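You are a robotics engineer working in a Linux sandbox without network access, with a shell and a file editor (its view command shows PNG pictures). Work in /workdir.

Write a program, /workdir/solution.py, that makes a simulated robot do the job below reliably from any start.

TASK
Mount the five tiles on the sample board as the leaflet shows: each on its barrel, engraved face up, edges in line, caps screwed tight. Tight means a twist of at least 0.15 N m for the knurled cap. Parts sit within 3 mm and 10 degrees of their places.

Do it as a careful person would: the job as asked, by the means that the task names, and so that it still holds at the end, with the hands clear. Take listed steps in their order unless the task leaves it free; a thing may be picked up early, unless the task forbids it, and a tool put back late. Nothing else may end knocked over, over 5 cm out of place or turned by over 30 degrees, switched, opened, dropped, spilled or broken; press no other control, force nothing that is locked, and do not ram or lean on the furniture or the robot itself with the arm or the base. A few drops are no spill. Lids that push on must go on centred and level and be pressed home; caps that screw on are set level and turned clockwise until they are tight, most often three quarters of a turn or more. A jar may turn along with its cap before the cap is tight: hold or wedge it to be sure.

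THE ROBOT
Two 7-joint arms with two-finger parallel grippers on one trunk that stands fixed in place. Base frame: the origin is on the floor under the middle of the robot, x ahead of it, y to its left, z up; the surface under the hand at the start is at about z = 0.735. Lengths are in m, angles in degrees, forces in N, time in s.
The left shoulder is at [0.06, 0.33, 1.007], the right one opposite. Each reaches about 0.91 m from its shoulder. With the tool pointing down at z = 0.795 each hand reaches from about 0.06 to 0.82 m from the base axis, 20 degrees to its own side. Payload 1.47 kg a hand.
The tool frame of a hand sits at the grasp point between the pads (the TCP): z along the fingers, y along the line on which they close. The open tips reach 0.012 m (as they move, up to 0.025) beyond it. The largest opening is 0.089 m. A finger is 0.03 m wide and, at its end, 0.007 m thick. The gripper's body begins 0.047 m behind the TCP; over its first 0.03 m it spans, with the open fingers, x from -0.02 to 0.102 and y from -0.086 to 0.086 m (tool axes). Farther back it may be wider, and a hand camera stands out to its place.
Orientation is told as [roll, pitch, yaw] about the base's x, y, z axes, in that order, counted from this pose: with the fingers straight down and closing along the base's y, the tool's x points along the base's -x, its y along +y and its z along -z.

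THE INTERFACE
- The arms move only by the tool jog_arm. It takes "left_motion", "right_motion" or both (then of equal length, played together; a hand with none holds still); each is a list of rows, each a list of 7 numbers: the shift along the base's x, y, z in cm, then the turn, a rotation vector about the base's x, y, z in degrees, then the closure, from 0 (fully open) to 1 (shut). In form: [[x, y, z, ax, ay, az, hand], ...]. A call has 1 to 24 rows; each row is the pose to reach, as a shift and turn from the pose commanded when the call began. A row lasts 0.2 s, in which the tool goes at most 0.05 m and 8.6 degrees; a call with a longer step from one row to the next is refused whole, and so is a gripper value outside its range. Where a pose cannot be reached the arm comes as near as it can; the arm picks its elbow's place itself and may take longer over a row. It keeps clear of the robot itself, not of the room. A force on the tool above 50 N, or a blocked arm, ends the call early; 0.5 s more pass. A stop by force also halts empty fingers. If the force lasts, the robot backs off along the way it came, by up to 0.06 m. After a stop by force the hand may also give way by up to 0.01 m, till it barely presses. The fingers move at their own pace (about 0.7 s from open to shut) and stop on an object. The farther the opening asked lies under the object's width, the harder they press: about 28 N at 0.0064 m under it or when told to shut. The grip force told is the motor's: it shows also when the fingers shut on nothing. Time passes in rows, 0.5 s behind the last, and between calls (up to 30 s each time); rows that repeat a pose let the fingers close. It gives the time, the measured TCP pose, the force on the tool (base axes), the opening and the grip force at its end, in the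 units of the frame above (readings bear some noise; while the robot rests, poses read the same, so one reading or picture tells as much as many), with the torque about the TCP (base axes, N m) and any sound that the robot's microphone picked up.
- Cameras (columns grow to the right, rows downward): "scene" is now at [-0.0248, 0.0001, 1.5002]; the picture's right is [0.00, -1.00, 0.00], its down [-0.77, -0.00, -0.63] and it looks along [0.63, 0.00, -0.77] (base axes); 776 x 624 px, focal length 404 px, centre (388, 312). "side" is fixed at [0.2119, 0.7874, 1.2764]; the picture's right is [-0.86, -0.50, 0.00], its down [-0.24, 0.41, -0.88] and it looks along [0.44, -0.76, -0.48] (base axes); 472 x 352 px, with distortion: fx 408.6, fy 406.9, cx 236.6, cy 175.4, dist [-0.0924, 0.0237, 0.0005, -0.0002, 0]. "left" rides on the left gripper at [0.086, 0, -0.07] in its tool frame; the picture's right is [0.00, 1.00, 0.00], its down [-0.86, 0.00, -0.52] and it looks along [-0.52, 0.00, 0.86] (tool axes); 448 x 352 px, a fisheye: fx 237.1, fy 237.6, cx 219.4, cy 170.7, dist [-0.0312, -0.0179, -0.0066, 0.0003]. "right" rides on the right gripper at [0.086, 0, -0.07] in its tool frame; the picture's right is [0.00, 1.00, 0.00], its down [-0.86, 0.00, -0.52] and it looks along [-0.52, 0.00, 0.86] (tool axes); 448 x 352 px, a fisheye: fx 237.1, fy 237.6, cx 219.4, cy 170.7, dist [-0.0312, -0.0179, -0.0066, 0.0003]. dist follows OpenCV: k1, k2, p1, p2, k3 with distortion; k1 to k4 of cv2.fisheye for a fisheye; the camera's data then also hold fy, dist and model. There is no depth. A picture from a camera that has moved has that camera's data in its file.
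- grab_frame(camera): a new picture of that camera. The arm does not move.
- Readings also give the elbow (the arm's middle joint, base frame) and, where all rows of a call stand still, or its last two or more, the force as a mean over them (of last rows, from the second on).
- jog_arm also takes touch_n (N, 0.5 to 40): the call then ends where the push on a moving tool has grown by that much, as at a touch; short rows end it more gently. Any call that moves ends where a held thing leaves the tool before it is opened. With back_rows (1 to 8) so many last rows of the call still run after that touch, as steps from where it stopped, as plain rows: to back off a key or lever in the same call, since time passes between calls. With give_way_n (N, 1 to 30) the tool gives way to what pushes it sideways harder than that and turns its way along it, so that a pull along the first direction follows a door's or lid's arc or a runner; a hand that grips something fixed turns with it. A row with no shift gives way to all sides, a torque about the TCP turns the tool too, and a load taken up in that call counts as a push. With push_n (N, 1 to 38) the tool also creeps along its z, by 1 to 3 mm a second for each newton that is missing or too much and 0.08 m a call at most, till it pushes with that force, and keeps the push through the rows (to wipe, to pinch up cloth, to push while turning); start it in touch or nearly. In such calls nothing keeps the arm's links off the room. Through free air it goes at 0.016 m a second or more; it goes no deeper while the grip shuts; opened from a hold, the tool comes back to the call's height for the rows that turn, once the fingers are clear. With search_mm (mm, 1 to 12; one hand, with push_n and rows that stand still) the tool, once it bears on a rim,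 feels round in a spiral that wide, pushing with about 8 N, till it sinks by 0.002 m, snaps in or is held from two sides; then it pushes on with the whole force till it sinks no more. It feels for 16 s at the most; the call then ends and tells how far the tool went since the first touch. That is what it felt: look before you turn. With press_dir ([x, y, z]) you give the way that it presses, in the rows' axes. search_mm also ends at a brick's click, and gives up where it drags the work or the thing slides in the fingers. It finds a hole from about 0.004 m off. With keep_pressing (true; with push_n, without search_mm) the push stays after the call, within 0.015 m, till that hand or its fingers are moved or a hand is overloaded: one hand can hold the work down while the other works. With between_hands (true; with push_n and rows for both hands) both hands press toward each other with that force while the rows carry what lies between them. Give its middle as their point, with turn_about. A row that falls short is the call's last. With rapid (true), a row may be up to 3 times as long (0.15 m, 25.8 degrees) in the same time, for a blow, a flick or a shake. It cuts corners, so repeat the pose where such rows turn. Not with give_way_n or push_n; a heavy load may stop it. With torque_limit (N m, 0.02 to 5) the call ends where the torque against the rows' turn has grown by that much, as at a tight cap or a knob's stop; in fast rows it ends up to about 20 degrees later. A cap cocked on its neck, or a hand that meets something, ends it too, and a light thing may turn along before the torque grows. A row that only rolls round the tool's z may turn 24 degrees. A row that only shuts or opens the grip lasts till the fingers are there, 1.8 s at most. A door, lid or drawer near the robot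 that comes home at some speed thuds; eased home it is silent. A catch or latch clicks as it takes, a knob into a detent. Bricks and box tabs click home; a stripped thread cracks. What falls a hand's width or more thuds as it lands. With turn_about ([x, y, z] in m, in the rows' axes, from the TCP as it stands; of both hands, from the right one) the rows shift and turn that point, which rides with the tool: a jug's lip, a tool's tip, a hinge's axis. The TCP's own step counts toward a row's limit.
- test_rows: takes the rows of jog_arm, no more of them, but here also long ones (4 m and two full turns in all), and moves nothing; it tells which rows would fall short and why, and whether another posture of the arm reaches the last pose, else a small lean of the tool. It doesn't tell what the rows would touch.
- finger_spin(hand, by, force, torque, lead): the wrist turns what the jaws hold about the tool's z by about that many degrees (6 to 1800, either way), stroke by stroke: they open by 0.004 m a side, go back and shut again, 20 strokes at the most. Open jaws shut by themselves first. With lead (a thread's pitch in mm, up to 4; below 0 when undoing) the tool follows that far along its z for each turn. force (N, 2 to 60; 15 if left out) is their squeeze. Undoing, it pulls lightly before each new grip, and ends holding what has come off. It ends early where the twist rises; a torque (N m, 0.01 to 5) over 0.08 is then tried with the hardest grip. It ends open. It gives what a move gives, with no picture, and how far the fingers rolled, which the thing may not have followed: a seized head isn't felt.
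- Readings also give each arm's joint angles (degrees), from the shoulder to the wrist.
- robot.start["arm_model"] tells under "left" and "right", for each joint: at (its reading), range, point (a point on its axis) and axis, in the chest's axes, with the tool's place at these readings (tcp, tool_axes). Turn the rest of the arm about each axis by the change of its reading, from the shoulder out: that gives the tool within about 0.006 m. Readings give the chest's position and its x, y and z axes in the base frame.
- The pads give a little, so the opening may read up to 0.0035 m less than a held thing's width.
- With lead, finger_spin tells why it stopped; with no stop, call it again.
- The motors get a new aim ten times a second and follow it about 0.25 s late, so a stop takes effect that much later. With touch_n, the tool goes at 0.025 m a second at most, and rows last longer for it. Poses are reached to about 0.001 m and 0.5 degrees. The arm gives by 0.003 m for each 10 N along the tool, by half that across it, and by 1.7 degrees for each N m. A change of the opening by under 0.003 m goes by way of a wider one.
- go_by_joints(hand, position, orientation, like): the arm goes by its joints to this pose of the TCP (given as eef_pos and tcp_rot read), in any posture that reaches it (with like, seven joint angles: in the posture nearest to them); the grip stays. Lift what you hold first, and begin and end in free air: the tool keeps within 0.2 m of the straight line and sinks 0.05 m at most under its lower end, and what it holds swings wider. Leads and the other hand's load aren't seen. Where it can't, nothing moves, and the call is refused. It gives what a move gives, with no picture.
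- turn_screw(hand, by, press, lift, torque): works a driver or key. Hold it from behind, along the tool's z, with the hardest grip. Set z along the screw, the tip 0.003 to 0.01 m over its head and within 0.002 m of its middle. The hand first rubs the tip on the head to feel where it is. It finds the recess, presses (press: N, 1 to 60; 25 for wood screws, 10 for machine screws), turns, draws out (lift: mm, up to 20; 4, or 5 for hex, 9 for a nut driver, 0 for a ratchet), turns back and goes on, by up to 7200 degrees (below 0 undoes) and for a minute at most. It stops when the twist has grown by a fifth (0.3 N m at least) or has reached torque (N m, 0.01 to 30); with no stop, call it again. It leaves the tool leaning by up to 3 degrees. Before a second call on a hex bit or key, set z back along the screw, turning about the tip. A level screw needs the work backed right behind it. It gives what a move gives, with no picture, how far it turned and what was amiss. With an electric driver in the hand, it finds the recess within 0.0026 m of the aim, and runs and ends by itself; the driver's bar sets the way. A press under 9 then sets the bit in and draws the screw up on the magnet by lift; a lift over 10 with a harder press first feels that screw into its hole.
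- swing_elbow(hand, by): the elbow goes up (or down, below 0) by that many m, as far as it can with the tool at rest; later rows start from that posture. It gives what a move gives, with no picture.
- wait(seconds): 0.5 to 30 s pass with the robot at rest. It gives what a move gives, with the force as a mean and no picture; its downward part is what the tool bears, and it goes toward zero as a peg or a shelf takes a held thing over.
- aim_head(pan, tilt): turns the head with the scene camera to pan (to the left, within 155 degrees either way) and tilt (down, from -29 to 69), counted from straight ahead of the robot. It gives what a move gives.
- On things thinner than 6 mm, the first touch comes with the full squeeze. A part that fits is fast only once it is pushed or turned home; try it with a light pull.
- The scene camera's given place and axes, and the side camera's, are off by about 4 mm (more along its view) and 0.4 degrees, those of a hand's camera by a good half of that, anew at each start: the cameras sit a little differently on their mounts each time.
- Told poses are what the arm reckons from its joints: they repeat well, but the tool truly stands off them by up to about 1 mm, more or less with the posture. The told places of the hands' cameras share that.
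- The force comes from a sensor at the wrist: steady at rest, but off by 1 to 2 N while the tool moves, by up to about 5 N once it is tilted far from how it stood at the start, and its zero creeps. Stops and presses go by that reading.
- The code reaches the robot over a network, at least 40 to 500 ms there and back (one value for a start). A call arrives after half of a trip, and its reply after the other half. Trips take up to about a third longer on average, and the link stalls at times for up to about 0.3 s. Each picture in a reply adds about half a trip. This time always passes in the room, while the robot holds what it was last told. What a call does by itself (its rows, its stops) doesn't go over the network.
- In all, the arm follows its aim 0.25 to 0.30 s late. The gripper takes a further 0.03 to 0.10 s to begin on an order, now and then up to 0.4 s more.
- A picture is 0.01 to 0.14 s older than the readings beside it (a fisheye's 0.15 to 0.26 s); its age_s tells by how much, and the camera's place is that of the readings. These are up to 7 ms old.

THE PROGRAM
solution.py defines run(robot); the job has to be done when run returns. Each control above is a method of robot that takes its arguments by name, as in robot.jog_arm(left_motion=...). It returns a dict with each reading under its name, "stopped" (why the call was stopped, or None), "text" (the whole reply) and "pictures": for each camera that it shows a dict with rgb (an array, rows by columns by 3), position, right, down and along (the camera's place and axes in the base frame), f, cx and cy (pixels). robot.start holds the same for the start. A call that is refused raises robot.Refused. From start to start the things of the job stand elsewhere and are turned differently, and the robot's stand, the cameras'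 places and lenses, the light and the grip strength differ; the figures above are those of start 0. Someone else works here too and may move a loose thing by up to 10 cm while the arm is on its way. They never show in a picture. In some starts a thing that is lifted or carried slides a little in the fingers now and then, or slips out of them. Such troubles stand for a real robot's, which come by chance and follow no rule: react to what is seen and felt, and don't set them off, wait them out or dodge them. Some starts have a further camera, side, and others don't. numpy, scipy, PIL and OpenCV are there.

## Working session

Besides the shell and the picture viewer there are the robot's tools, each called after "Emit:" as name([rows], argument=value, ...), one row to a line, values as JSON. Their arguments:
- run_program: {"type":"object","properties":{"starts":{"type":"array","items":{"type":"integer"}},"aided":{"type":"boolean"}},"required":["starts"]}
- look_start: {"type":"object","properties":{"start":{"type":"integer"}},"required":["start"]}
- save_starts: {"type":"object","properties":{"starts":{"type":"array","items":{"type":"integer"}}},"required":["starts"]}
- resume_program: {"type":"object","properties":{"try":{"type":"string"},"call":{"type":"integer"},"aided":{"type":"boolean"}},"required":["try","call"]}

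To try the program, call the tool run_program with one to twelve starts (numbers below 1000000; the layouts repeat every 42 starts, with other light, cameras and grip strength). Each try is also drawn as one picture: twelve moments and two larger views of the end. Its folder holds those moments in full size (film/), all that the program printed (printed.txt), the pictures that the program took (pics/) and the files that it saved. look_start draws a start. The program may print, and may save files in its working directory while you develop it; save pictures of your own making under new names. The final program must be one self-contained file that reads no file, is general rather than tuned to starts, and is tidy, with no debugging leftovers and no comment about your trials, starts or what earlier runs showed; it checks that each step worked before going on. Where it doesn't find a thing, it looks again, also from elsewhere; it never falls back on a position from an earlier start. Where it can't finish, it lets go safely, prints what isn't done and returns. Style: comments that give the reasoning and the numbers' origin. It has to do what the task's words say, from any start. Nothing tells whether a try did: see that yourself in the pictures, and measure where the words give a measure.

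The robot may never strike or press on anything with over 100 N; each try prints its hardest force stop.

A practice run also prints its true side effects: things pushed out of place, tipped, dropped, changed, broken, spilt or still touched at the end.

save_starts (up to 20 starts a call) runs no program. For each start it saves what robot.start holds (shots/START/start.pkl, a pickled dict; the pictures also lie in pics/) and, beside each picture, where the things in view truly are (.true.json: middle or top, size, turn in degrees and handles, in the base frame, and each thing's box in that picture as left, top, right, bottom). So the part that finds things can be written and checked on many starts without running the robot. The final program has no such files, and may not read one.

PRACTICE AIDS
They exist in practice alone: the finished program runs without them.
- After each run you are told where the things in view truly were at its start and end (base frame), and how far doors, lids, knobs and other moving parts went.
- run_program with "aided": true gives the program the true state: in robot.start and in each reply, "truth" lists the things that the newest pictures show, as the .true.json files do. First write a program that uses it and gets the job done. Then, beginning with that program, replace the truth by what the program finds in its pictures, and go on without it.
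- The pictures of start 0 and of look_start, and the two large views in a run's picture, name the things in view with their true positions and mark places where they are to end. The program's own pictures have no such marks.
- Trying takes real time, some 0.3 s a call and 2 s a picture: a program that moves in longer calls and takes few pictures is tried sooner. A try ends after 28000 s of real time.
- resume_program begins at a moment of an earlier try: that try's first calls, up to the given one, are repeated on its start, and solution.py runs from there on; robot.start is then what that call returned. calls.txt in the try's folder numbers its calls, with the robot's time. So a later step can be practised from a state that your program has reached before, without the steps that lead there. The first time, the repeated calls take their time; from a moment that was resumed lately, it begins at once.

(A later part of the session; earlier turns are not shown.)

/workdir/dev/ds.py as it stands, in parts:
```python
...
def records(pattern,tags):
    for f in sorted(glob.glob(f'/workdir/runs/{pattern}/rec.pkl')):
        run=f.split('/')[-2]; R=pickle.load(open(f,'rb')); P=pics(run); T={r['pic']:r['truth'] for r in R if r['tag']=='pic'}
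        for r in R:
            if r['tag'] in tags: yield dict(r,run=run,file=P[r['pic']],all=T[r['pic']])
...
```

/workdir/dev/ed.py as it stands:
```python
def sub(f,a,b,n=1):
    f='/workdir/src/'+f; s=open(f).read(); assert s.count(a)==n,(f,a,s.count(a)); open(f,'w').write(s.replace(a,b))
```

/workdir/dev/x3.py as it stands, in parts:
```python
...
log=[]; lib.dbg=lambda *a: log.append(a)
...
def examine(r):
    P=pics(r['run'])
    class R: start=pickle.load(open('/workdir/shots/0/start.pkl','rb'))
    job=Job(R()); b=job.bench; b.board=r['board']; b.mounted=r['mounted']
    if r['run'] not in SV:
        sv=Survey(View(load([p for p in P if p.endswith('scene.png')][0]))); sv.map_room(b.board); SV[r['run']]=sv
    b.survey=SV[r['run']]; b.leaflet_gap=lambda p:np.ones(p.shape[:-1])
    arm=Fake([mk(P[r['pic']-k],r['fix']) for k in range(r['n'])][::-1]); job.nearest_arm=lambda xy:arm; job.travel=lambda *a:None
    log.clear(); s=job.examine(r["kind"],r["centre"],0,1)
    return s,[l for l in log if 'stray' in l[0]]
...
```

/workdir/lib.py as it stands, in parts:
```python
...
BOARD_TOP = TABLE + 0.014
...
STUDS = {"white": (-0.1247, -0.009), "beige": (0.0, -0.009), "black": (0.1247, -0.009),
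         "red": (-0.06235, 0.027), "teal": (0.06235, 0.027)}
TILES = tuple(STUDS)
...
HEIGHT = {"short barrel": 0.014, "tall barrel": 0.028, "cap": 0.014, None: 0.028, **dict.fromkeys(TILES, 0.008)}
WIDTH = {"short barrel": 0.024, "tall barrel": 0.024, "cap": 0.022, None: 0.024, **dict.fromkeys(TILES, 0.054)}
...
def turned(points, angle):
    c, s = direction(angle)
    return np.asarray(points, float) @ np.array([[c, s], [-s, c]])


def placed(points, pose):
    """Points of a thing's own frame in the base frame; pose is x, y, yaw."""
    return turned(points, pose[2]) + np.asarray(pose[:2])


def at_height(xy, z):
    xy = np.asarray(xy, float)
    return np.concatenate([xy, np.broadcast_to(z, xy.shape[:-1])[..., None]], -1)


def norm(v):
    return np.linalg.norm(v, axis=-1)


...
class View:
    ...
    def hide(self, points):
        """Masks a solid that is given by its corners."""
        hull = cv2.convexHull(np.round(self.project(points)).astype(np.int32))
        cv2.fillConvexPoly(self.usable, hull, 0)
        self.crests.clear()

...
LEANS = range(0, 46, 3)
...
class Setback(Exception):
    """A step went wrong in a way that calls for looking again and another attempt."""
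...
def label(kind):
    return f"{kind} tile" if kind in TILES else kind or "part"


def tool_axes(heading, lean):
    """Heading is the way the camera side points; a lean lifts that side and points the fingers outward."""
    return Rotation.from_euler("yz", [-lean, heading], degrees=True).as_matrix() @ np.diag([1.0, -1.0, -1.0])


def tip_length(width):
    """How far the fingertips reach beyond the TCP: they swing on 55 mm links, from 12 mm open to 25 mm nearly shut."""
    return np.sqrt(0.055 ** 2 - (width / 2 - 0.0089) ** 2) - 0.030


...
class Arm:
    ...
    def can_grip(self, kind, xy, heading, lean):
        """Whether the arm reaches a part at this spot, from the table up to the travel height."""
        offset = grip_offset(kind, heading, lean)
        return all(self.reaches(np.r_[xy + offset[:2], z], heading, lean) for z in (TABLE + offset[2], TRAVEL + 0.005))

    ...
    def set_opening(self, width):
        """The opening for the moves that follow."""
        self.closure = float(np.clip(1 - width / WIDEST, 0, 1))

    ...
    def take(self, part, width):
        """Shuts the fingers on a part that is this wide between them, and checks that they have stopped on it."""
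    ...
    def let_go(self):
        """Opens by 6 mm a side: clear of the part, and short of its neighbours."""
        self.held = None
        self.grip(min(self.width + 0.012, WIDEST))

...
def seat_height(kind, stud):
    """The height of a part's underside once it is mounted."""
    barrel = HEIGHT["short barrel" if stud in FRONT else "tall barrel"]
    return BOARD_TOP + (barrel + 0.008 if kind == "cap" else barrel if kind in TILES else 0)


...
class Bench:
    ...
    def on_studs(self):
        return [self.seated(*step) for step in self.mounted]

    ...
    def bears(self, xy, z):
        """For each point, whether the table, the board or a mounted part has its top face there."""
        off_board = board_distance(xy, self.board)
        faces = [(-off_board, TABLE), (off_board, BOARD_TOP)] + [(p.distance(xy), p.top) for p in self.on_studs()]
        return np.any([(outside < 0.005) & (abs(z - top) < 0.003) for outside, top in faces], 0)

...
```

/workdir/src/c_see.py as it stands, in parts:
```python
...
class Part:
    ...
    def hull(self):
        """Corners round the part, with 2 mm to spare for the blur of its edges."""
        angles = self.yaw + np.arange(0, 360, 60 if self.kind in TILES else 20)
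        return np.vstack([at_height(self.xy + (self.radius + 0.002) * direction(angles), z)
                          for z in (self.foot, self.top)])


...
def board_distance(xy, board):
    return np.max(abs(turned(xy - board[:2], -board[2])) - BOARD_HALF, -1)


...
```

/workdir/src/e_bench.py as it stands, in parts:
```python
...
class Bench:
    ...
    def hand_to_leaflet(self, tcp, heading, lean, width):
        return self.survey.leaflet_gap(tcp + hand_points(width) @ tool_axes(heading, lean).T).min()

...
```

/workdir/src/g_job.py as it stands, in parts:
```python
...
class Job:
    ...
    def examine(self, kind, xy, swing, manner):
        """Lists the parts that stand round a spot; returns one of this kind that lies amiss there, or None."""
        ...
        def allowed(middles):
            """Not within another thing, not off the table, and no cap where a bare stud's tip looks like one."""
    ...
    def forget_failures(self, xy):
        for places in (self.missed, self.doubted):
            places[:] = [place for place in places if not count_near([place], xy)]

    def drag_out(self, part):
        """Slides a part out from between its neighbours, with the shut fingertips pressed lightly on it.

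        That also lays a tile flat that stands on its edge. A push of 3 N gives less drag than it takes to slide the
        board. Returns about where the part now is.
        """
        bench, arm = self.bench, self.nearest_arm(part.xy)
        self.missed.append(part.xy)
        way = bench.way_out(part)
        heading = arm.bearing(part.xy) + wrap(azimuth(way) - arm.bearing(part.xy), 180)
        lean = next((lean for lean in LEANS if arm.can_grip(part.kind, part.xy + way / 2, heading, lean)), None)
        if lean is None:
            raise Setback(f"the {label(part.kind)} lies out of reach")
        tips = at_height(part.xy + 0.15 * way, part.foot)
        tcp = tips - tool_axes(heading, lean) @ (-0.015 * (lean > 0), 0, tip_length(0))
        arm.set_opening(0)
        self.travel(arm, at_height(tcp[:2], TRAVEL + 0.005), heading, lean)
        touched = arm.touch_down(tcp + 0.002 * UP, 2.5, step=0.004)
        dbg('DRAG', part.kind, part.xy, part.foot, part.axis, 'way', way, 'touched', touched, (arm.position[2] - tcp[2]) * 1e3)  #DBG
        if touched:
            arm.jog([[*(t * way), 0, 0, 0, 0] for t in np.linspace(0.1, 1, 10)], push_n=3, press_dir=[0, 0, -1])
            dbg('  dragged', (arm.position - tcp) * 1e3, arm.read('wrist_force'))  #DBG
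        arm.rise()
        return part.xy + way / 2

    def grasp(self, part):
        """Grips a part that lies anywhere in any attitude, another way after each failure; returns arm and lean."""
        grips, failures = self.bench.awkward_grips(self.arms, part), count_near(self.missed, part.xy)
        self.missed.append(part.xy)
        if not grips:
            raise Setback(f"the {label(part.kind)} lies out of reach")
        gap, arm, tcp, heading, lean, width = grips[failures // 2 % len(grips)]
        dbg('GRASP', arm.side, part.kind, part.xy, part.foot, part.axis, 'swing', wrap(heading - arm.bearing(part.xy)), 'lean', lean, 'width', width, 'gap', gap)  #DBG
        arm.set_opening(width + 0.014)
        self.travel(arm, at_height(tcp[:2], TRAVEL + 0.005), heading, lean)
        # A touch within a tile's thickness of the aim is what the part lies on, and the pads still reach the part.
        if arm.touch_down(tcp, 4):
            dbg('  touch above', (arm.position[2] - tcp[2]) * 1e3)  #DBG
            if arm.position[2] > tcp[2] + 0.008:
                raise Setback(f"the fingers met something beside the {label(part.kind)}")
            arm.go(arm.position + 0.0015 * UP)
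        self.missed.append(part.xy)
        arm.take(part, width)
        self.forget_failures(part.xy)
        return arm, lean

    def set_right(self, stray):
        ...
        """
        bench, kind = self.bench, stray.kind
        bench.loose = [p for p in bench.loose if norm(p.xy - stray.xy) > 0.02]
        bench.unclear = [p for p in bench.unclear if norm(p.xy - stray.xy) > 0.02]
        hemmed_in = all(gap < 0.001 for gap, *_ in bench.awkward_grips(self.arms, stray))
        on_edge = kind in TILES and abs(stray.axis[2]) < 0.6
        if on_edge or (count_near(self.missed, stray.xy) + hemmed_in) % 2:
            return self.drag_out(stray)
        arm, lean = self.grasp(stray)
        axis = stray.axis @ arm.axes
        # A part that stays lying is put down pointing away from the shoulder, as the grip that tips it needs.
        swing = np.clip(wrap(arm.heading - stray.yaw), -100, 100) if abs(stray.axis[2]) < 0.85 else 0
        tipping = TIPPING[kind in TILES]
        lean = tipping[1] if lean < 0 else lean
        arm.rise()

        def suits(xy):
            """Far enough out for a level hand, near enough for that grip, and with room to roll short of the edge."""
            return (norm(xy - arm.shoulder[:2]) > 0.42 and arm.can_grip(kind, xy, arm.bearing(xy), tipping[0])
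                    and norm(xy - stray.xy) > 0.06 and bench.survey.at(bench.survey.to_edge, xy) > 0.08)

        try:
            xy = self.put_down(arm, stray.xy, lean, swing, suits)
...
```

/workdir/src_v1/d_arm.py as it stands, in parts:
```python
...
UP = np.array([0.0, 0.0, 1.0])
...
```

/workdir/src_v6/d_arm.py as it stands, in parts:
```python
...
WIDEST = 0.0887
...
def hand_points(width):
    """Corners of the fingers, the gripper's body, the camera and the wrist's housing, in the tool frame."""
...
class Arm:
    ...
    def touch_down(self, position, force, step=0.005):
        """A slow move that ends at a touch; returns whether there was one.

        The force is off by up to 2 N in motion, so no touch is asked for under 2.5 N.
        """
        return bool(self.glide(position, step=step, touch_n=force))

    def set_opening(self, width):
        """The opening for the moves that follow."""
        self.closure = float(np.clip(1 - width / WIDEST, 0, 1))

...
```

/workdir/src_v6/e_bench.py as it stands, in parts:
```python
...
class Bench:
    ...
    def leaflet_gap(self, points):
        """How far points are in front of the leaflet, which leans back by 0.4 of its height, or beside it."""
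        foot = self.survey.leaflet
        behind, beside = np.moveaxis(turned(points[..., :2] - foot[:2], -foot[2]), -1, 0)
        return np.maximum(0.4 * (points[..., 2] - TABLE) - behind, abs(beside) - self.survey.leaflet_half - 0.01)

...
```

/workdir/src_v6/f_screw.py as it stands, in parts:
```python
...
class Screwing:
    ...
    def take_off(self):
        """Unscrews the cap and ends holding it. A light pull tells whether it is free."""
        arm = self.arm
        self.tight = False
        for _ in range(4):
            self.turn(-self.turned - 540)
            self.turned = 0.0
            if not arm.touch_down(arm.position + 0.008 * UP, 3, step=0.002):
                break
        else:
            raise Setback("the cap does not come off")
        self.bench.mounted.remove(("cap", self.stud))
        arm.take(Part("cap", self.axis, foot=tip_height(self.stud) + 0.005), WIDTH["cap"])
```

```bash
cd /workdir && grep -n -E 'EXAMINE|stray|GRASP|DRAG|SETBACK|STEP' runs/027_start257/printed.txt | awk 'NR>0' | tail -n +20 | cut -c1-170 | head -90; ls -la runs/027_start257/
```

```text
759:991.4 EXAMINE cap [0.5878 0.1551] 3
771:991.4   stray cap score 0.368 [0.6118 0.1168 0.7929] [309.36 90.00 52.42]
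775:1000.1 EXAMINE cap [0.5992 0.0306] 3
780:1000.1   stray cap score 0.335 [0.6260 0.0738 0.7929] [312.40 90.00 52.76]
784:1009.0 EXAMINE cap [0.5764 0.2796] 3
788:1009.0   stray cap score 0.373 [0.6011 0.2407 0.7930] [312.59 90.00 61.10]
799:1035.6 EXAMINE cap [0.5762 0.2801] 3
803:1035.6   stray cap score 0.343 [0.6260 0.2194 0.7931] [178.23 90.00 11.73]
807:1043.3 EXAMINE cap [0.5877 0.1556] 3
820:1043.3   stray cap score 0.347 [0.5919 0.2249 0.7883] [129.27 0.00 38.09]
824:1051.9 EXAMINE cap [0.5991 0.0311] 3
830:1051.9   stray cap score 0.317 [0.5421 0.0667 0.7585] [368.14 90.00 -4.82]
834:1060.0 EXAMINE cap [0.4300 0.1500] 3
835:1060.0   stray cap score 0.340 [0.5191 0.2256 0.7571] [11.31 90.00 23.14]
839:1067.4 EXAMINE cap [0.4300 0.3000] 3
840:1067.4   stray cap score 0.406 [0.5185 0.2347 0.7576] [174.74 90.00 18.29]
846:1082.7 EXAMINE cap [0.4300 0.0000] 3
847:1082.7   stray cap score 0.274 [0.3728 -0.0716 0.7429] [0.77 90.00 66.02]
853:1095.1 EXAMINE cap [0.4300 0.4500] 3
854:1095.1   stray cap score 0.295 [0.3741 0.5321 0.7481] [355.34 90.00 -0.42]
860:1109.6 EXAMINE cap [0.4300 -0.1500] 3
861:1109.6   stray cap score 0.316 [0.3743 -0.0656 0.7474] [179.21 90.00 10.86]
867:1121.4 EXAMINE cap [0.4300 0.6000] 3
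868:1121.4   stray cap score 0.261 [0.3734 0.6704 0.7459] [357.58 90.00 27.37]
874:1134.0 EXAMINE cap [0.4300 -0.3000] 3
875:1134.0   stray cap score 0.268 [0.3744 -0.2708 0.7479] [-4.12 90.00 26.48]
881:1145.5 EXAMINE cap [0.4300 0.7500] 3
882:1145.5   stray cap score 0.252 [0.3732 0.7207 0.7438] [179.38 90.00 12.25]
886:1152.8 EXAMINE cap [0.5800 0.4500] 3
887:1152.8   stray cap score 0.190 [0.6774 0.5290 0.8040] [12.43 78.58 59.69]
893:1165.1 EXAMINE cap [0.4300 -0.4500] 3
894:1165.1   stray cap score 0.270 [0.4071 -0.5054 0.7430] [90.56 90.00 -2.64]
898:1173.5 EXAMINE cap [0.5800 -0.1500] 3
899:1173.5   stray cap score 0.250 [0.6903 -0.0552 0.7437] [379.20 90.00 -15.08]
905:1185.9 EXAMINE cap [0.7300 0.1500] 3
907:1185.9   stray cap score 0.304 [0.6419 0.0961 0.7944] [221.92 90.00 -2.12]
911:1194.7 EXAMINE cap [0.5800 0.6000] 3
912:1194.7   stray cap score 0.250 [0.6814 0.6931 0.7464] [191.86 90.00 -4.24]
916:1202.4 EXAMINE cap [0.7300 0.3000] 3
917:1202.4   stray cap score 0.290 [0.6331 0.2227 0.7955] [210.62 90.00 6.15]
923:1217.0 EXAMINE cap [0.5800 -0.3000] 3
924:1217.0   stray cap score 0.190 [0.6902 -0.2704 0.8096] [234.35 66.17 -29.42]
928:1225.7 EXAMINE cap [0.7300 0.0000] 3
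929:1225.7   stray cap score 0.249 [0.8110 0.0909 0.7485] [19.22 90.00 6.44]
935:1238.6 EXAMINE cap [0.5800 0.7500] 3
936:1238.6   stray cap score 0.233 [0.6110 0.7715 0.7487] [267.67 90.00 18.51]
940:1247.5 EXAMINE cap [0.7300 0.4500] 3
941:1247.5   stray cap score 0.190 [0.8355 0.5290 0.8030] [138.58 46.19 110.63]
947:1260.7 EXAMINE cap [0.5800 -0.4500] 3
948:1260.7   stray cap score 0.257 [0.5034 -0.5048 0.7430] [87.57 90.00 45.31]
952:1270.3 EXAMINE cap [0.7300 -0.1500] 3
953:1270.3   stray cap score 0.285 [0.8248 -0.1194 0.7977] [363.94 69.88 -77.21]
959:1283.4 EXAMINE cap [0.8800 0.1500] 3
967:1283.4   stray cap score 0.327 [0.8118 0.2309 0.7430] [183.10 90.00 32.85]
971:1291.7 EXAMINE cap [0.8800 0.3000] 3
973:1291.7   stray cap score 0.250 [0.9007 0.3176 0.7488] [104.39 90.00 34.08]
977:1299.9 EXAMINE cap [0.7300 0.6000] 3
978:1299.9   stray cap score 0.250 [0.8386 0.6987 0.7453] [174.04 90.00 70.53]
984:1314.7 EXAMINE cap [0.8800 0.0000] 3
990:1314.7   stray cap score 0.313 [0.8300 -0.0751 0.7430] [363.53 90.00 32.66]
994:1324.2 EXAMINE cap [0.7300 -0.3000] 3
995:1324.2   stray cap score 0.190 [0.8344 -0.2867 0.8028] [353.34 60.39 15.98]
1001:1337.1 EXAMINE cap [0.7300 0.7500] 3
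1002:1337.1   stray cap score 0.257 [0.8187 0.7660 0.7485] [256.77 90.00 45.67]
1006:1344.8 EXAMINE cap [0.8800 0.4500] 3
1007:1344.8   stray cap score 0.248 [0.8709 0.5084 0.7434] [-1.92 90.00 63.11]
1013:1359.7 EXAMINE cap [0.8800 -0.1500] 3
1015:1359.7   stray cap score 0.295 [0.8320 -0.0945 0.7485] [3.53 90.00 27.62]
1019:1368.0 EXAMINE cap [0.7300 -0.4500] 3
1020:1368.0   stray cap score 0.249 [0.7535 -0.5057 0.7430] [270.28 90.00 51.91]
1026:1382.3 EXAMINE cap [0.8800 0.6000] 3
1027:1382.3   stray cap score 0.190 [0.9824 0.6673 0.8049] [101.77 41.66 36.03]
1033:1399.3 EXAMINE cap [0.8800 -0.3000] 3
1038:1399.3   stray cap score 0.243 [0.9164 -0.3780 0.7862] [269.71 50.59 17.44]
1044:1413.9 EXAMINE cap [0.8800 0.7500] 3
1045:1413.9   stray cap score 0.300 [0.8964 0.7664 0.7435] [88.76 90.00 51.62]
1051:1427.6 EXAMINE cap [0.8800 -0.4500] 3
1052:1427.6   stray cap score 0.260 [0.9112 -0.5047 0.7440] [268.44 90.00 38.84]
1058:1442.7 EXAMINE cap [0.5762 0.2801] 3
1064:1442.7   stray cap score 0.399 [0.6118 0.2417 0.7932] [66.19 90.00 46.13]
1068:1450.4 EXAMINE cap [0.5877 0.1556] 3
1081:1450.4   stray cap score 0.365 [0.6040 0.1968 0.7938] [242.02 90.00 -2.82]
1085:1459.2 EXAMINE cap [0.5991 0.0311] 3
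1093:1459.2   stray cap score 0.376 [0.6145 0.0730 0.7930] [64.54 90.00 1.68]
1097:1470.2 EXAMINE cap [0.5762 0.2801] 3
1105:1470.2   stray cap score 0.405 [0.5870 0.2516 0.7601] [125.23 90.00 -1.97]
1109:1479.1 EXAMINE cap [0.5877 0.1556] 3
1119:1479.1   stray cap score 0.348 [0.6037 0.1110 0.7933] [119.92 90.00 26.09]
1123:1488.3 EXAMINE cap [0.5991 0.0311] 3
1130:1488.3   stray cap score 0.287 [0.6016 0.0998 0.7902] [184.78 0.00 38.69]
total 2124
drwxr-xr-x   4 agent agent    4096 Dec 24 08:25 .
drwxr-xr-x 136 agent agent    4096 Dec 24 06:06 ..
-rw-r--r--   1 agent agent   94233 Jan  1  1970 calls.txt
drwxr-xr-x   2 agent agent    4096 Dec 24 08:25 film
-rw-r--r--   1 agent agent 1177886 Jan  1  1970 film.png
drwxr-xr-x   2 agent agent  122880 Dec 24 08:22 pics
-rw-r--r--   1 agent agent  506300 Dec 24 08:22 printed.txt
-rw-r--r--   1 agent agent  135684 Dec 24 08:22 rec.pkl
-rw-r--r--   1 agent agent  106409 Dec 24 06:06 solution.py
```

```bash
cd /workdir && sed -n 120,175p src/a_base.py; sed -n 1,60p src/c_see.py; cd dev; python3 - <<'E'
from ds import *
import collections
c=collections.Counter()
for r in records('02[2-7]*',('examine',)):
    c[(r['run'],'tile' if r['kind'] in ('white','beige','black','red','teal') else r['kind'])]+=1
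print({k:v for k,v in c.items() if k[1]!='tile'})
E
```

```text
        self.crests = {}
        self.correct(fix)

    def correct(self, fix):
        """Allows for how the camera sits on its mount: a shift and a rotation vector (rad) in its own axes."""
        self.place = self.told_place + self.told_axes @ fix[:3]
        self.axes = self.told_axes @ Rotation.from_rotvec(fix[3:]).as_matrix()

    def project(self, points):
        """The column and row of points, by the pinhole model or OpenCV's fisheye model."""
        q = (np.asarray(points) - self.place) @ self.axes
        if self.fisheye is None:
            return q[..., :2] / np.maximum(q[..., 2:], 1e-3) * self.focal + self.centre
        r = norm(q[..., :2]) + 1e-12
        t = np.minimum(np.arctan2(r, q[..., 2]), 1.4)   # farther off the axis the polynomial folds back
        bent = t * np.polyval([*self.fisheye[::-1], 1], t * t)
        return q[..., :2] * (bent / r)[..., None] * self.focal + self.centre

    def sample(self, points):
        """The colours at points of the room, and whether they are usable."""
        return self.pixels(self.project(points))

    def pixels(self, uv):
        flat = uv.astype(np.float32).reshape(-1, uv.shape[-2], 2)
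        rgb, usable = (cv2.remap(image, flat[..., 0], flat[..., 1], cv2.INTER_LINEAR)
                       for image in (self.rgb, self.usable))
        return rgb.reshape(*uv.shape[:-1], 3), usable.reshape(uv.shape[:-1]) > 0.99

    def hide(self, points):
        """Masks a solid that is given by its corners."""
        hull = cv2.convexHull(np.round(self.project(points)).astype(np.int32))
        cv2.fillConvexPoly(self.usable, hull, 0)
        self.crests.clear()

    def edges(self, blur):
        """The picture's edge field, thinned to the crests of the edges, with the usable mask as third layer."""
        if blur not in self.crests:
            (cos, sin), power = edge_field(self.rgb, self.usable > 0, blur)
            crest = np.sqrt(power / (ndi.maximum_filter(power, 5) + 1e-9))
            self.crests[blur] = np.dstack([cos * crest, sin * crest, self.usable]).astype(np.float32)
        return self.crests[blur]


def shades(rgb):
    """Brightness, warmth (red over blue) and greenness, as logarithms.

    A difference of these between two spots does not depend on the light's strength or colour cast. The 8 counts
    keep the grain of dark pixels from being blown up.
    """
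    r, g, b = np.moveaxis(np.log(rgb + 8), -1, 0)
    return np.stack([(r + g + b) / 3, r - b, g - (r + b) / 2], -1)


def edge_field(rgb, usable, blur):
    """Edge strength from 0 to 1, split by the cosine and sine of twice the edge normal's angle; and the raw power.



# ======== Finding things ========

# The shades of each tile's face less those of the table round it, as measured; None is the bare table.
TILE_SHADES = {"white": (0.35, 0.38, -0.01), "beige": (0.10, 0.85, 0.07), "black": (-0.92, 0.38, -0.03),
               "red": (-0.63, 1.30, -0.52), "teal": (-0.50, -0.42, 0.33), None: (0, 0, 0)}
# The radius at which a round part's top face shows its edge.
RIM = {"short barrel": 0.0119, "tall barrel": 0.0119, "cap": 0.0105}


class Part:
    """A tile, barrel or cap at a place.

    `foot` is the height of the underside, `axis` the way that the face which belongs on top looks, and `yaw` the
    way to a corner of a tile. A part is `sure` once a hand camera has had a close look at it.
    """

    def __init__(self, kind, xy, yaw=0.0, foot=TABLE, axis=UP):
        self.kind, self.xy, self.yaw, self.foot, self.axis = kind, np.array(xy, float), yaw, foot, axis
        self.top = foot + HEIGHT[kind]
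        self.radius = 0.031 if kind in TILES else 0.012
        self.sure = False

    def distance(self, xy):
        """How far points lie outside the part, seen from above."""
        if self.kind in TILES:
            return np.max(abs((xy - self.xy) @ direction(self.yaw + np.array([30, 90, 150])).T), -1) - 0.027
        return norm(xy - self.xy) - self.radius

    def hull(self):
        """Corners round the part, with 2 mm to spare for the blur of its edges."""
        angles = self.yaw + np.arange(0, 360, 60 if self.kind in TILES else 20)
        return np.vstack([at_height(self.xy + (self.radius + 0.002) * direction(angles), z)
                          for z in (self.foot, self.top)])


def ring(view, xy, radii, z):
    """Shades in 36 directions round a point, each the median over the radii."""
    rgb, usable = view.sample(at_height(xy + np.array(radii)[:, None, None] * direction(np.arange(0, 360, 10)), z))
    return shades(np.median(rgb, 0)), usable.all(0)


def contrast(view, xy, inner, outer, z, quantile=0.5):
    """The shades of an inner ring less those of an outer one; none unless a third of both is in sight.

    Comparing direction by direction keeps a shadow that falls across both from counting.
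    """
    (inside, a), (outside, b) = ring(view, xy, inner, z), ring(view, xy, outer, z)
    return np.quantile((inside - outside)[a & b], quantile, 0) if np.sum(a & b) >= 12 else np.zeros(3)


def tile_shades(view, xy):
    """The face between a tile's bore and its flats, against the table 1 cm beyond its corners."""
    return contrast(view, xy, np.arange(0.008, 0.025, 0.002), (0.039, 0.041, 0.043), TABLE + 0.008)


def tile_colour(seen):
    """The nearest of the tiles' colours. Glare upsets brightness most and greenness least, hence the weights."""
    return min(TILE_SHADES, key=lambda name: norm((seen - TILE_SHADES[name]) * (0.5, 1, 2)))
{('022_start106', 'cap'): 35, ('022_start112', 'cap'): 1, ('022_start129', 'short barrel'): 41, ('022_start131', 'short barrel'): 4, ('022_start131', 'tall barrel'): 4, ('022_start133', 'short barrel'): 3, ('022_start133', 'tall barrel'): 4, ('022_start137', 'short barrel'): 2, ('022_start137', 'tall barrel'): 2, ('022_start137', 'cap'): 6, ('022_start88', 'cap'): 6, ('022_start92', 'tall barrel'): 1, ('022_start94', 'cap'): 1, ('023_start126', 'short barrel'): 5, ('023_start126', 'tall barrel'): 4, ('023_start126', 'cap'): 91, ('023_start128', 'short barrel'): 24, ('023_start129', 'short barrel'): 2, ('023_start129', 'tall barrel'): 3, ('023_start129', 'cap'): 3, ('023_start131', 'short barrel'): 2, ('023_start131', 'tall barrel'): 2, ('023_start132', 'short barrel'): 4, ('023_start132', 'tall barrel'): 20, ('023_start132', 'cap'): 54, ('023_start133', 'short barrel'): 9, ('023_start133', 'tall barrel'): 4, ('023_start133', 'cap'): 13, ('023_start137', 'short barrel'): 4, ('023_start137', 'tall barrel'): 2, ('023_start137', 'cap'): 18, ('023_start138', 'short barrel'): 4, ('023_start138', 'tall barrel'): 3, ('023_start140', 'short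 barrel'): 2, ('023_start141', 'short barrel'): 11, ('023_start141', 'tall barrel'): 2, ('024_start186', 'short barrel'): 4, ('024_start186', 'tall barrel'): 5, ('024_start186', 'cap'): 51, ('024_start188', 'short barrel'): 5, ('024_start188', 'tall barrel'): 3, ('024_start188', 'cap'): 14, ('024_start191', 'short barrel'): 4, ('024_start191', 'tall barrel'): 2, ('024_start191', 'cap'): 12, ('024_start192', 'short barrel'): 5, ('024_start192', 'tall barrel'): 2, ('024_start192', 'cap'): 12, ('024_start194', 'short barrel'): 3, ('024_start194', 'tall barrel'): 6, ('024_start194', 'cap'): 9, ('024_start197', 'short barrel'): 4, ('024_start197', 'tall barrel'): 2, ('024_start197', 'cap'): 8, ('024_start198', 'short barrel'): 4, ('024_start198', 'tall barrel'): 2, ('024_start198', 'cap'): 16, ('024_start200', 'short barrel'): 7, ('024_start200', 'tall barrel'): 3, ('024_start200', 'cap'): 16, ('024_start201', 'short barrel'): 4, ('024_start201', 'tall barrel'): 5, ('024_start202', 'short barrel'): 3, ('024_start202', 'tall barrel'): 2, ('024_start202', 'cap'): 24, ('024_start203', 'short barrel'): 2, ('024_start203', 'tall barrel'): 2, ('024_start203', 'cap'): 64, ('024_start204', 'short barrel'): 4, ('024_start204', 'tall barrel'): 2, ('024_start204', 'cap'): 47, ('025_start171', 'cap'): 3, ('025_start180', 'tall barrel'): 3, ('025_start186', 'short barrel'): 3, ('025_start186', 'tall barrel'): 2, ('025_start186', 'cap'): 11, ('025_start188', 'short barrel'): 5, ('025_start188', 'tall barrel'): 4, ('025_start188', 'cap'): 20, ('025_start191', 'short barrel'): 4, ('025_start191', 'tall barrel'): 2, ('025_start191', 'cap'): 14, ('025_start201', 'short barrel'): 4, ('025_start201', 'tall barrel'): 5, ('025_start201', 'cap'): 15, ('025_start203', 'short barrel'): 3, ('025_start203',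 'tall barrel'): 2, ('025_start203', 'cap'): 86, ('025_start204', 'short barrel'): 6, ('025_start204', 'tall barrel'): 3, ('025_start204', 'cap'): 12, ('025_start205', 'short barrel'): 6, ('025_start205', 'cap'): 20, ('025_start205', 'tall barrel'): 3, ('025_start206', 'tall barrel'): 4, ('025_start206', 'cap'): 8, ('025_start207', 'cap'): 3, ('026_start222', 'short barrel'): 7, ('026_start222', 'tall barrel'): 2, ('026_start222', 'cap'): 16, ('026_start223', 'short barrel'): 9, ('026_start223', 'tall barrel'): 2, ('026_start223', 'cap'): 7, ('026_start224', 'short barrel'): 110, ('026_start225', 'short barrel'): 4, ('026_start225', 'tall barrel'): 2, ('026_start225', 'cap'): 90, ('026_start226', 'short barrel'): 4, ('026_start226', 'tall barrel'): 3, ('026_start226', 'cap'): 23, ('026_start227', 'short barrel'): 2, ('026_start227', 'tall barrel'): 5, ('026_start229', 'short barrel'): 2, ('026_start229', 'tall barrel'): 4, ('026_start229', 'cap'): 98, ('026_start231', 'short barrel'): 3, ('026_start231', 'tall barrel'): 3, ('026_start231', 'cap'): 46, ('026_start232', 'short barrel'): 2, ('026_start232', 'tall barrel'): 4, ('026_start232', 'cap'): 23, ('026_start235', 'cap'): 3, ('026_start237', 'cap'): 3, ('026_start238', 'cap'): 3, ('027_start253', 'cap'): 5, ('027_start255', 'short barrel'): 5, ('027_start256', 'short barrel'): 1, ('027_start257', 'cap'): 471, ('027_start259', 'tall barrel'): 3, ('027_start260', 'short barrel'): 1, ('027_start261', 'short barrel'): 1}
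```

```bash
cd /workdir/dev && python3 - <<'E'
from ed import sub
sub('g_job.py','''        lean = next((lean for lean in LEANS if arm.can_grip(part.kind, part.xy + way / 2, heading, lean)), None)
        if lean is None:
            raise Setback(f"the {label(part.kind)} lies out of reach")
        tips = at_height(part.xy + 0.15 * way, part.foot)
        tcp = tips - tool_axes(heading, lean) @ (-0.015 * (lean > 0), 0, tip_length(0))
        arm.set_opening(0)
''','''        tips = at_height(part.xy + 0.15 * way, part.foot)
        for lean in LEANS:
            tcp = tips - tool_axes(heading, lean) @ (-0.015 * (lean > 0), 0, tip_length(0))
            if arm.can_grip(part.kind, part.xy + way / 2, heading, lean) and bench.off_leaflet(tcp, heading, lean, 0):
                break
        else:
            raise Setback(f"the {label(part.kind)} lies out of reach")
        arm.set_opening(0)
''')
E
cd ..; grep -n hand_to_leaflet src/*.py
```

```text
src/e_bench.py:61:    def hand_to_leaflet(self, tcp, heading, lean, width):
src/e_bench.py:170:                and self.hand_to_leaflet(tcp, heading, lean, WIDTH[kind] + 0.012) > 0.01)
src/g_job.py:371:                if arm.reaches(place, heading, lean) and self.bench.hand_to_leaflet(place, heading, lean, WIDEST) > 0.02:
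```

```bash
cd /workdir/dev && python3 - <<'E'
from ed import sub
sub('e_bench.py','''    def hand_to_leaflet(self, tcp, heading, lean, width):
        return self.survey.leaflet_gap(tcp + hand_points(width) @ tool_axes(heading, lean).T).min()
''','''    def off_leaflet(self, tcp, heading, lean, width, margin=0.0):
        return self.survey.leaflet_gap(tcp + hand_points(width) @ tool_axes(heading, lean).T).min() > margin
''')
sub('e_bench.py','''self.hand_to_leaflet(tcp, heading, lean, WIDTH[kind] + 0.012) > 0.01)''','''self.off_leaflet(tcp, heading, lean, WIDTH[kind] + 0.012, 0.01))''')
sub('g_job.py','''self.bench.hand_to_leaflet(place, heading, lean, WIDEST) > 0.02:''','''self.bench.off_leaflet(place, heading, lean, WIDEST, 0.02):''')
sub('d_arm.py','''    def set_opening(self, width):
''','''    def comes_free(self):
        """Tells whether what the fingers hold follows a light pull upward."""
        return not self.touch_down(self.position + 0.008 * UP, 3, step=0.002)

    def set_opening(self, width):
''')
sub('f_screw.py','''            if not arm.touch_down(arm.position + 0.008 * UP, 3, step=0.002):
''','''            if arm.comes_free():
''')
sub('f_screw.py','''Unscrews the cap and ends holding it. A light pull tells whether it is free.''','''Unscrews the cap and ends holding it.''')
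E
cd ..; sed -i 's/b.leaflet_gap=lambda p:np.ones(p.shape\[:-1\])/b.off_leaflet=lambda *a:True/' dev/x3.py; sh build.sh; cat dev/y1.py | head -30
```

```text
"""leaflet foot and head camera parts: old against new, on all scene pictures taken with parked arms"""
import sys; sys.path.insert(0,'/tmp')
from ds import *
import libold, lib
rows=[]
for d in sorted(glob.glob('/workdir/runs/02[3-7]_*')):
    run=d.split('/')[-1]; P=[p for p in pics(run) if p.endswith('scene.png')]
    for f in P[:1]+(P[1:3] if '257' in run else []):
        out=[]
        for L in (libold,lib):
            sv=L.Survey(L.View(load(f))); b=sv.find_board()
            if b is None: break
            sv.map_room(b); out.append((sv.leaflet,sv.leaflet_half,sv.find_parts(b)))
        if len(out)==2:
            (l0,h0,p0),(l1,h1,p1)=out
            print(run,np.round(l1,3),'diff',np.round(lib.turned(l1[:2]-l0[:2],-l0[2])*1e3),round(l1[2]-l0[2],1),'half %.3f %.3f'%(h0,h1),'parts',len(p0),len(p1),[np.round(p.xy,2) for p in p1 if min([lib.norm(p.xy-q.xy) for q in p0],default=1)>0.002],flush=True)
```

```bash
cd /workdir/dev && python3 - <<'E'
from ed import sub
sub('g_job.py','''        arm.take(part, width)
        self.forget_failures(part.xy)
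        return arm, lean
''','''        arm.take(part, width)
        return arm, lean
''')
sub('g_job.py','''        arm, lean = self.grasp(stray)
        axis = stray.axis @ arm.axes
''','''        arm, lean = self.grasp(stray)
        if not arm.comes_free():        # it is wedged, or a mounted part has been mistaken for it
            arm.let_go()
            raise Setback(f"the {label(kind)} does not come free")
        self.forget_failures(stray.xy)
        axis = stray.axis @ arm.axes
''')
E
cd ..; sh build.sh
cat > dev/y2.py <<'E'
"""cap searches: as is / low poses with tiles masked / poses on tiles"""
from x3 import *
import copy
orig=lib.find_stray
OUT=[]
CUR={}
def wrapper(views,kind,poses,allowed,bears,lenient):
    b=bears.__self__; res=[]
    def go(v,p,al):
        log.clear(); orig(v,kind,p.copy(),al,bears,True); l=[x for x in log if 'stray' in x[0]]
        return (l[0][3],l[0][4],l[0][5][1]) if l else (0,np.zeros(3),0)
    res.append(go(views,poses,allowed))
    tiles=[p for p in b.on_studs() if p.kind in TILES]
    high=poses[:,2]>BOARD_TOP+0.001
    res.append(go(views,poses[high],lambda m:allowed(m)&(m[:,2]>BOARD_TOP+0.022)))
    for p in b.on_studs():
        for v in views: v.hide(p.hull())
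    res.append(go(views,poses[~high],allowed))
    OUT[:]=res
    return None
lib.find_stray=wrapper
for pat in sys.argv[1:]:
  seen=collections.Counter() if False else {}
  for r in records(pat,('examine',)):
    if r['kind']!='cap' or board_distance(r['centre'],r['board'])>0.06: continue
    n=seen[r['run']]=seen.get(r['run'],0)+1
    if n>(40 if '257' in r['run'] else 30): continue
    OUT[:]=[]; examine(r)
    T=[(np.array(t['centre']),t['tilt']) for t in r.get('all') or [] if t['name']=='knurled cap' and abs(np.array(t['centre'][:2])-r['centre']).max()<0.09 and not any(norm(np.array(t['centre'])-np.r_[placed(STUDS[st],r['board']),seat_height(k,st)+HEIGHT[k]/2])<0.007 for k,st in r['mounted'])]
    def hit(p): return '*' if any(norm(t[0]-p)<0.007 for t in T) else ' '
    print(r['run'][4:],round(r['t']),*['| %.2f%s %.3f %2.0f'%(s,hit(p),p[2],tl) for s,p,tl in OUT],'T',[(np.round(turned(t[0][:2]-r['board'][:2],-r['board'][2])*1e3).astype(int).tolist(),round(t[0][2],3),round(t[1])) for t in T],flush=True)
E
cd dev; (OMP_NUM_THREADS=1 OPENBLAS_NUM_THREADS=1 timeout 560 python3 y2.py 027_start257 '026*' > /tmp/y2a.txt 2>&1 &) ; OMP_NUM_THREADS=1 OPENBLAS_NUM_THREADS=1 timeout 560 python3 y2.py '025*' '024*' > /tmp/y2b.txt 2>&1; wc -l /tmp/y2?.txt; head -45 /tmp/y2a.txt
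```

```text
  130 /tmp/y2a.txt
  138 /tmp/y2b.txt
  268 total
start257 991 | 0.37  0.793 90 | 0.37  0.793 90 | 0.33  0.763 90 T []
start257 1000 | 0.34  0.793 90 | 0.34  0.793 90 | 0.33  0.759 90 T []
start257 1009 | 0.37  0.793 90 | 0.37  0.793 90 | 0.32  0.757 90 T []
start257 1036 | 0.35  0.793 90 | 0.35  0.793 90 | 0.31  0.762 90 T []
start257 1043 | 0.35  0.788  0 | 0.35  0.788  0 | 0.33  0.762 90 T []
start257 1052 | 0.32  0.758 90 | 0.30  0.789  0 | 0.32  0.758 90 T []
start257 1226 | 0.30  0.738  0 | 0.25  0.777 23 | 0.30  0.739  0 T []
start257 1443 | 0.39  0.793 90 | 0.40  0.793 90 | 0.35  0.760 90 T []
start257 1450 | 0.37  0.779 90 | 0.37  0.779 90 | 0.29  0.760 90 T []
start257 1459 | 0.36  0.763 90 | 0.38  0.793 90 | 0.28  0.759 90 T []
start257 1470 | 0.40  0.759 90 | 0.37  0.793 90 | 0.31  0.757 90 T []
start257 1479 | 0.35  0.780 90 | 0.35  0.780 90 | 0.29  0.761 90 T []
start257 1488 | 0.32  0.759 90 | 0.28  0.774  0 | 0.32  0.759 90 T []
start257 1500 | 0.34  0.793 90 | 0.34  0.793 90 | 0.31  0.763 90 T []
start257 1507 | 0.33  0.788  0 | 0.36  0.793 90 | 0.33  0.757 90 T []
start257 1515 | 0.31  0.776  0 | 0.31  0.793 90 | 0.33  0.756 51 T []
start257 1524 | 0.32  0.794 90 | 0.33  0.793 90 | 0.32  0.757 90 T []
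start257 1532 | 0.32  0.793 90 | 0.33  0.794 90 | 0.32  0.763 90 T []
start257 1540 | 0.34  0.757 90 | 0.33  0.774  0 | 0.34  0.758 90 T []
start257 1549 | 0.40  0.757 90 | 0.38  0.796 90 | 0.32  0.757 90 T []
start257 1568 | 0.46  0.762 90 | 0.33  0.793 90 | 0.26  0.761 90 T []
start257 1603 | 0.35  0.793 90 | 0.35  0.793 90 | 0.31  0.763 90 T []
start257 1610 | 0.36  0.793 90 | 0.34  0.788  0 | 0.33  0.758 90 T []
start257 1619 | 0.32  0.759 90 | 0.31  0.793 90 | 0.32  0.759 90 T []
start257 1788 | 0.30  0.738  0 | 0.31  0.776 54 | 0.30  0.738  0 T []
start257 1994 | 0.38  0.794 90 | 0.38  0.794 90 | 0.34  0.760 90 T []
start257 2001 | 0.36  0.793 90 | 0.34  0.793 90 | 0.30  0.760 90 T []
start257 2010 | 0.40  0.763 90 | 0.37  0.793 90 | 0.28  0.757 90 T []
start257 2022 | 0.39  0.757 90 | 0.36  0.793 90 | 0.29  0.757 90 T []
start257 2029 | 0.34  0.793 90 | 0.35  0.793 90 | 0.29  0.760 90 T []
start257 2038 | 0.31  0.795 90 | 0.33  0.794 90 | 0.34  0.757 90 T []
start257 2048 | 0.33  0.793 90 | 0.33  0.793 90 | 0.32  0.757 90 T []
start257 2055 | 0.36  0.793 90 | 0.36  0.793 90 | 0.33  0.760 90 T []
start257 2063 | 0.31  0.759 90 | 0.30  0.793 90 | 0.31  0.758 90 T []
start257 2072 | 0.33  0.789  0 | 0.35  0.793 90 | 0.31  0.757 90 T []
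start257 2078 | 0.33  0.794 90 | 0.33  0.794 90 | 0.32  0.762 90 T []
start257 2086 | 0.34  0.775  0 | 0.33  0.775  0 | 0.30  0.757 90 T []
start257 2095 | 0.40  0.757 90 | 0.38  0.793 90 | 0.31  0.757 90 T []
start257 2115 | 0.45  0.762 90 | 0.35  0.784 90 | 0.30  0.757 90 T []
start257 2148 | 0.34  0.793 90 | 0.35  0.793 90 | 0.31  0.757 90 T []
start222 877 | 0.59  0.742 -3 | 0.35  0.793 90 | 0.30  0.757 90 T []
start222 884 | 0.36  0.793 90 | 0.36  0.793 90 | 0.32  0.757 90 T []
start222 893 | 0.38  0.793 90 | 0.38  0.793 90 | 0.32  0.757 90 T []
start222 960 | 0.34  0.793 90 | 0.37  0.793 90 | 0.32  0.758 90 T []
start222 968 | 0.36  0.793 90 | 0.36  0.793 90 | 0.33  0.758 90 T []
```

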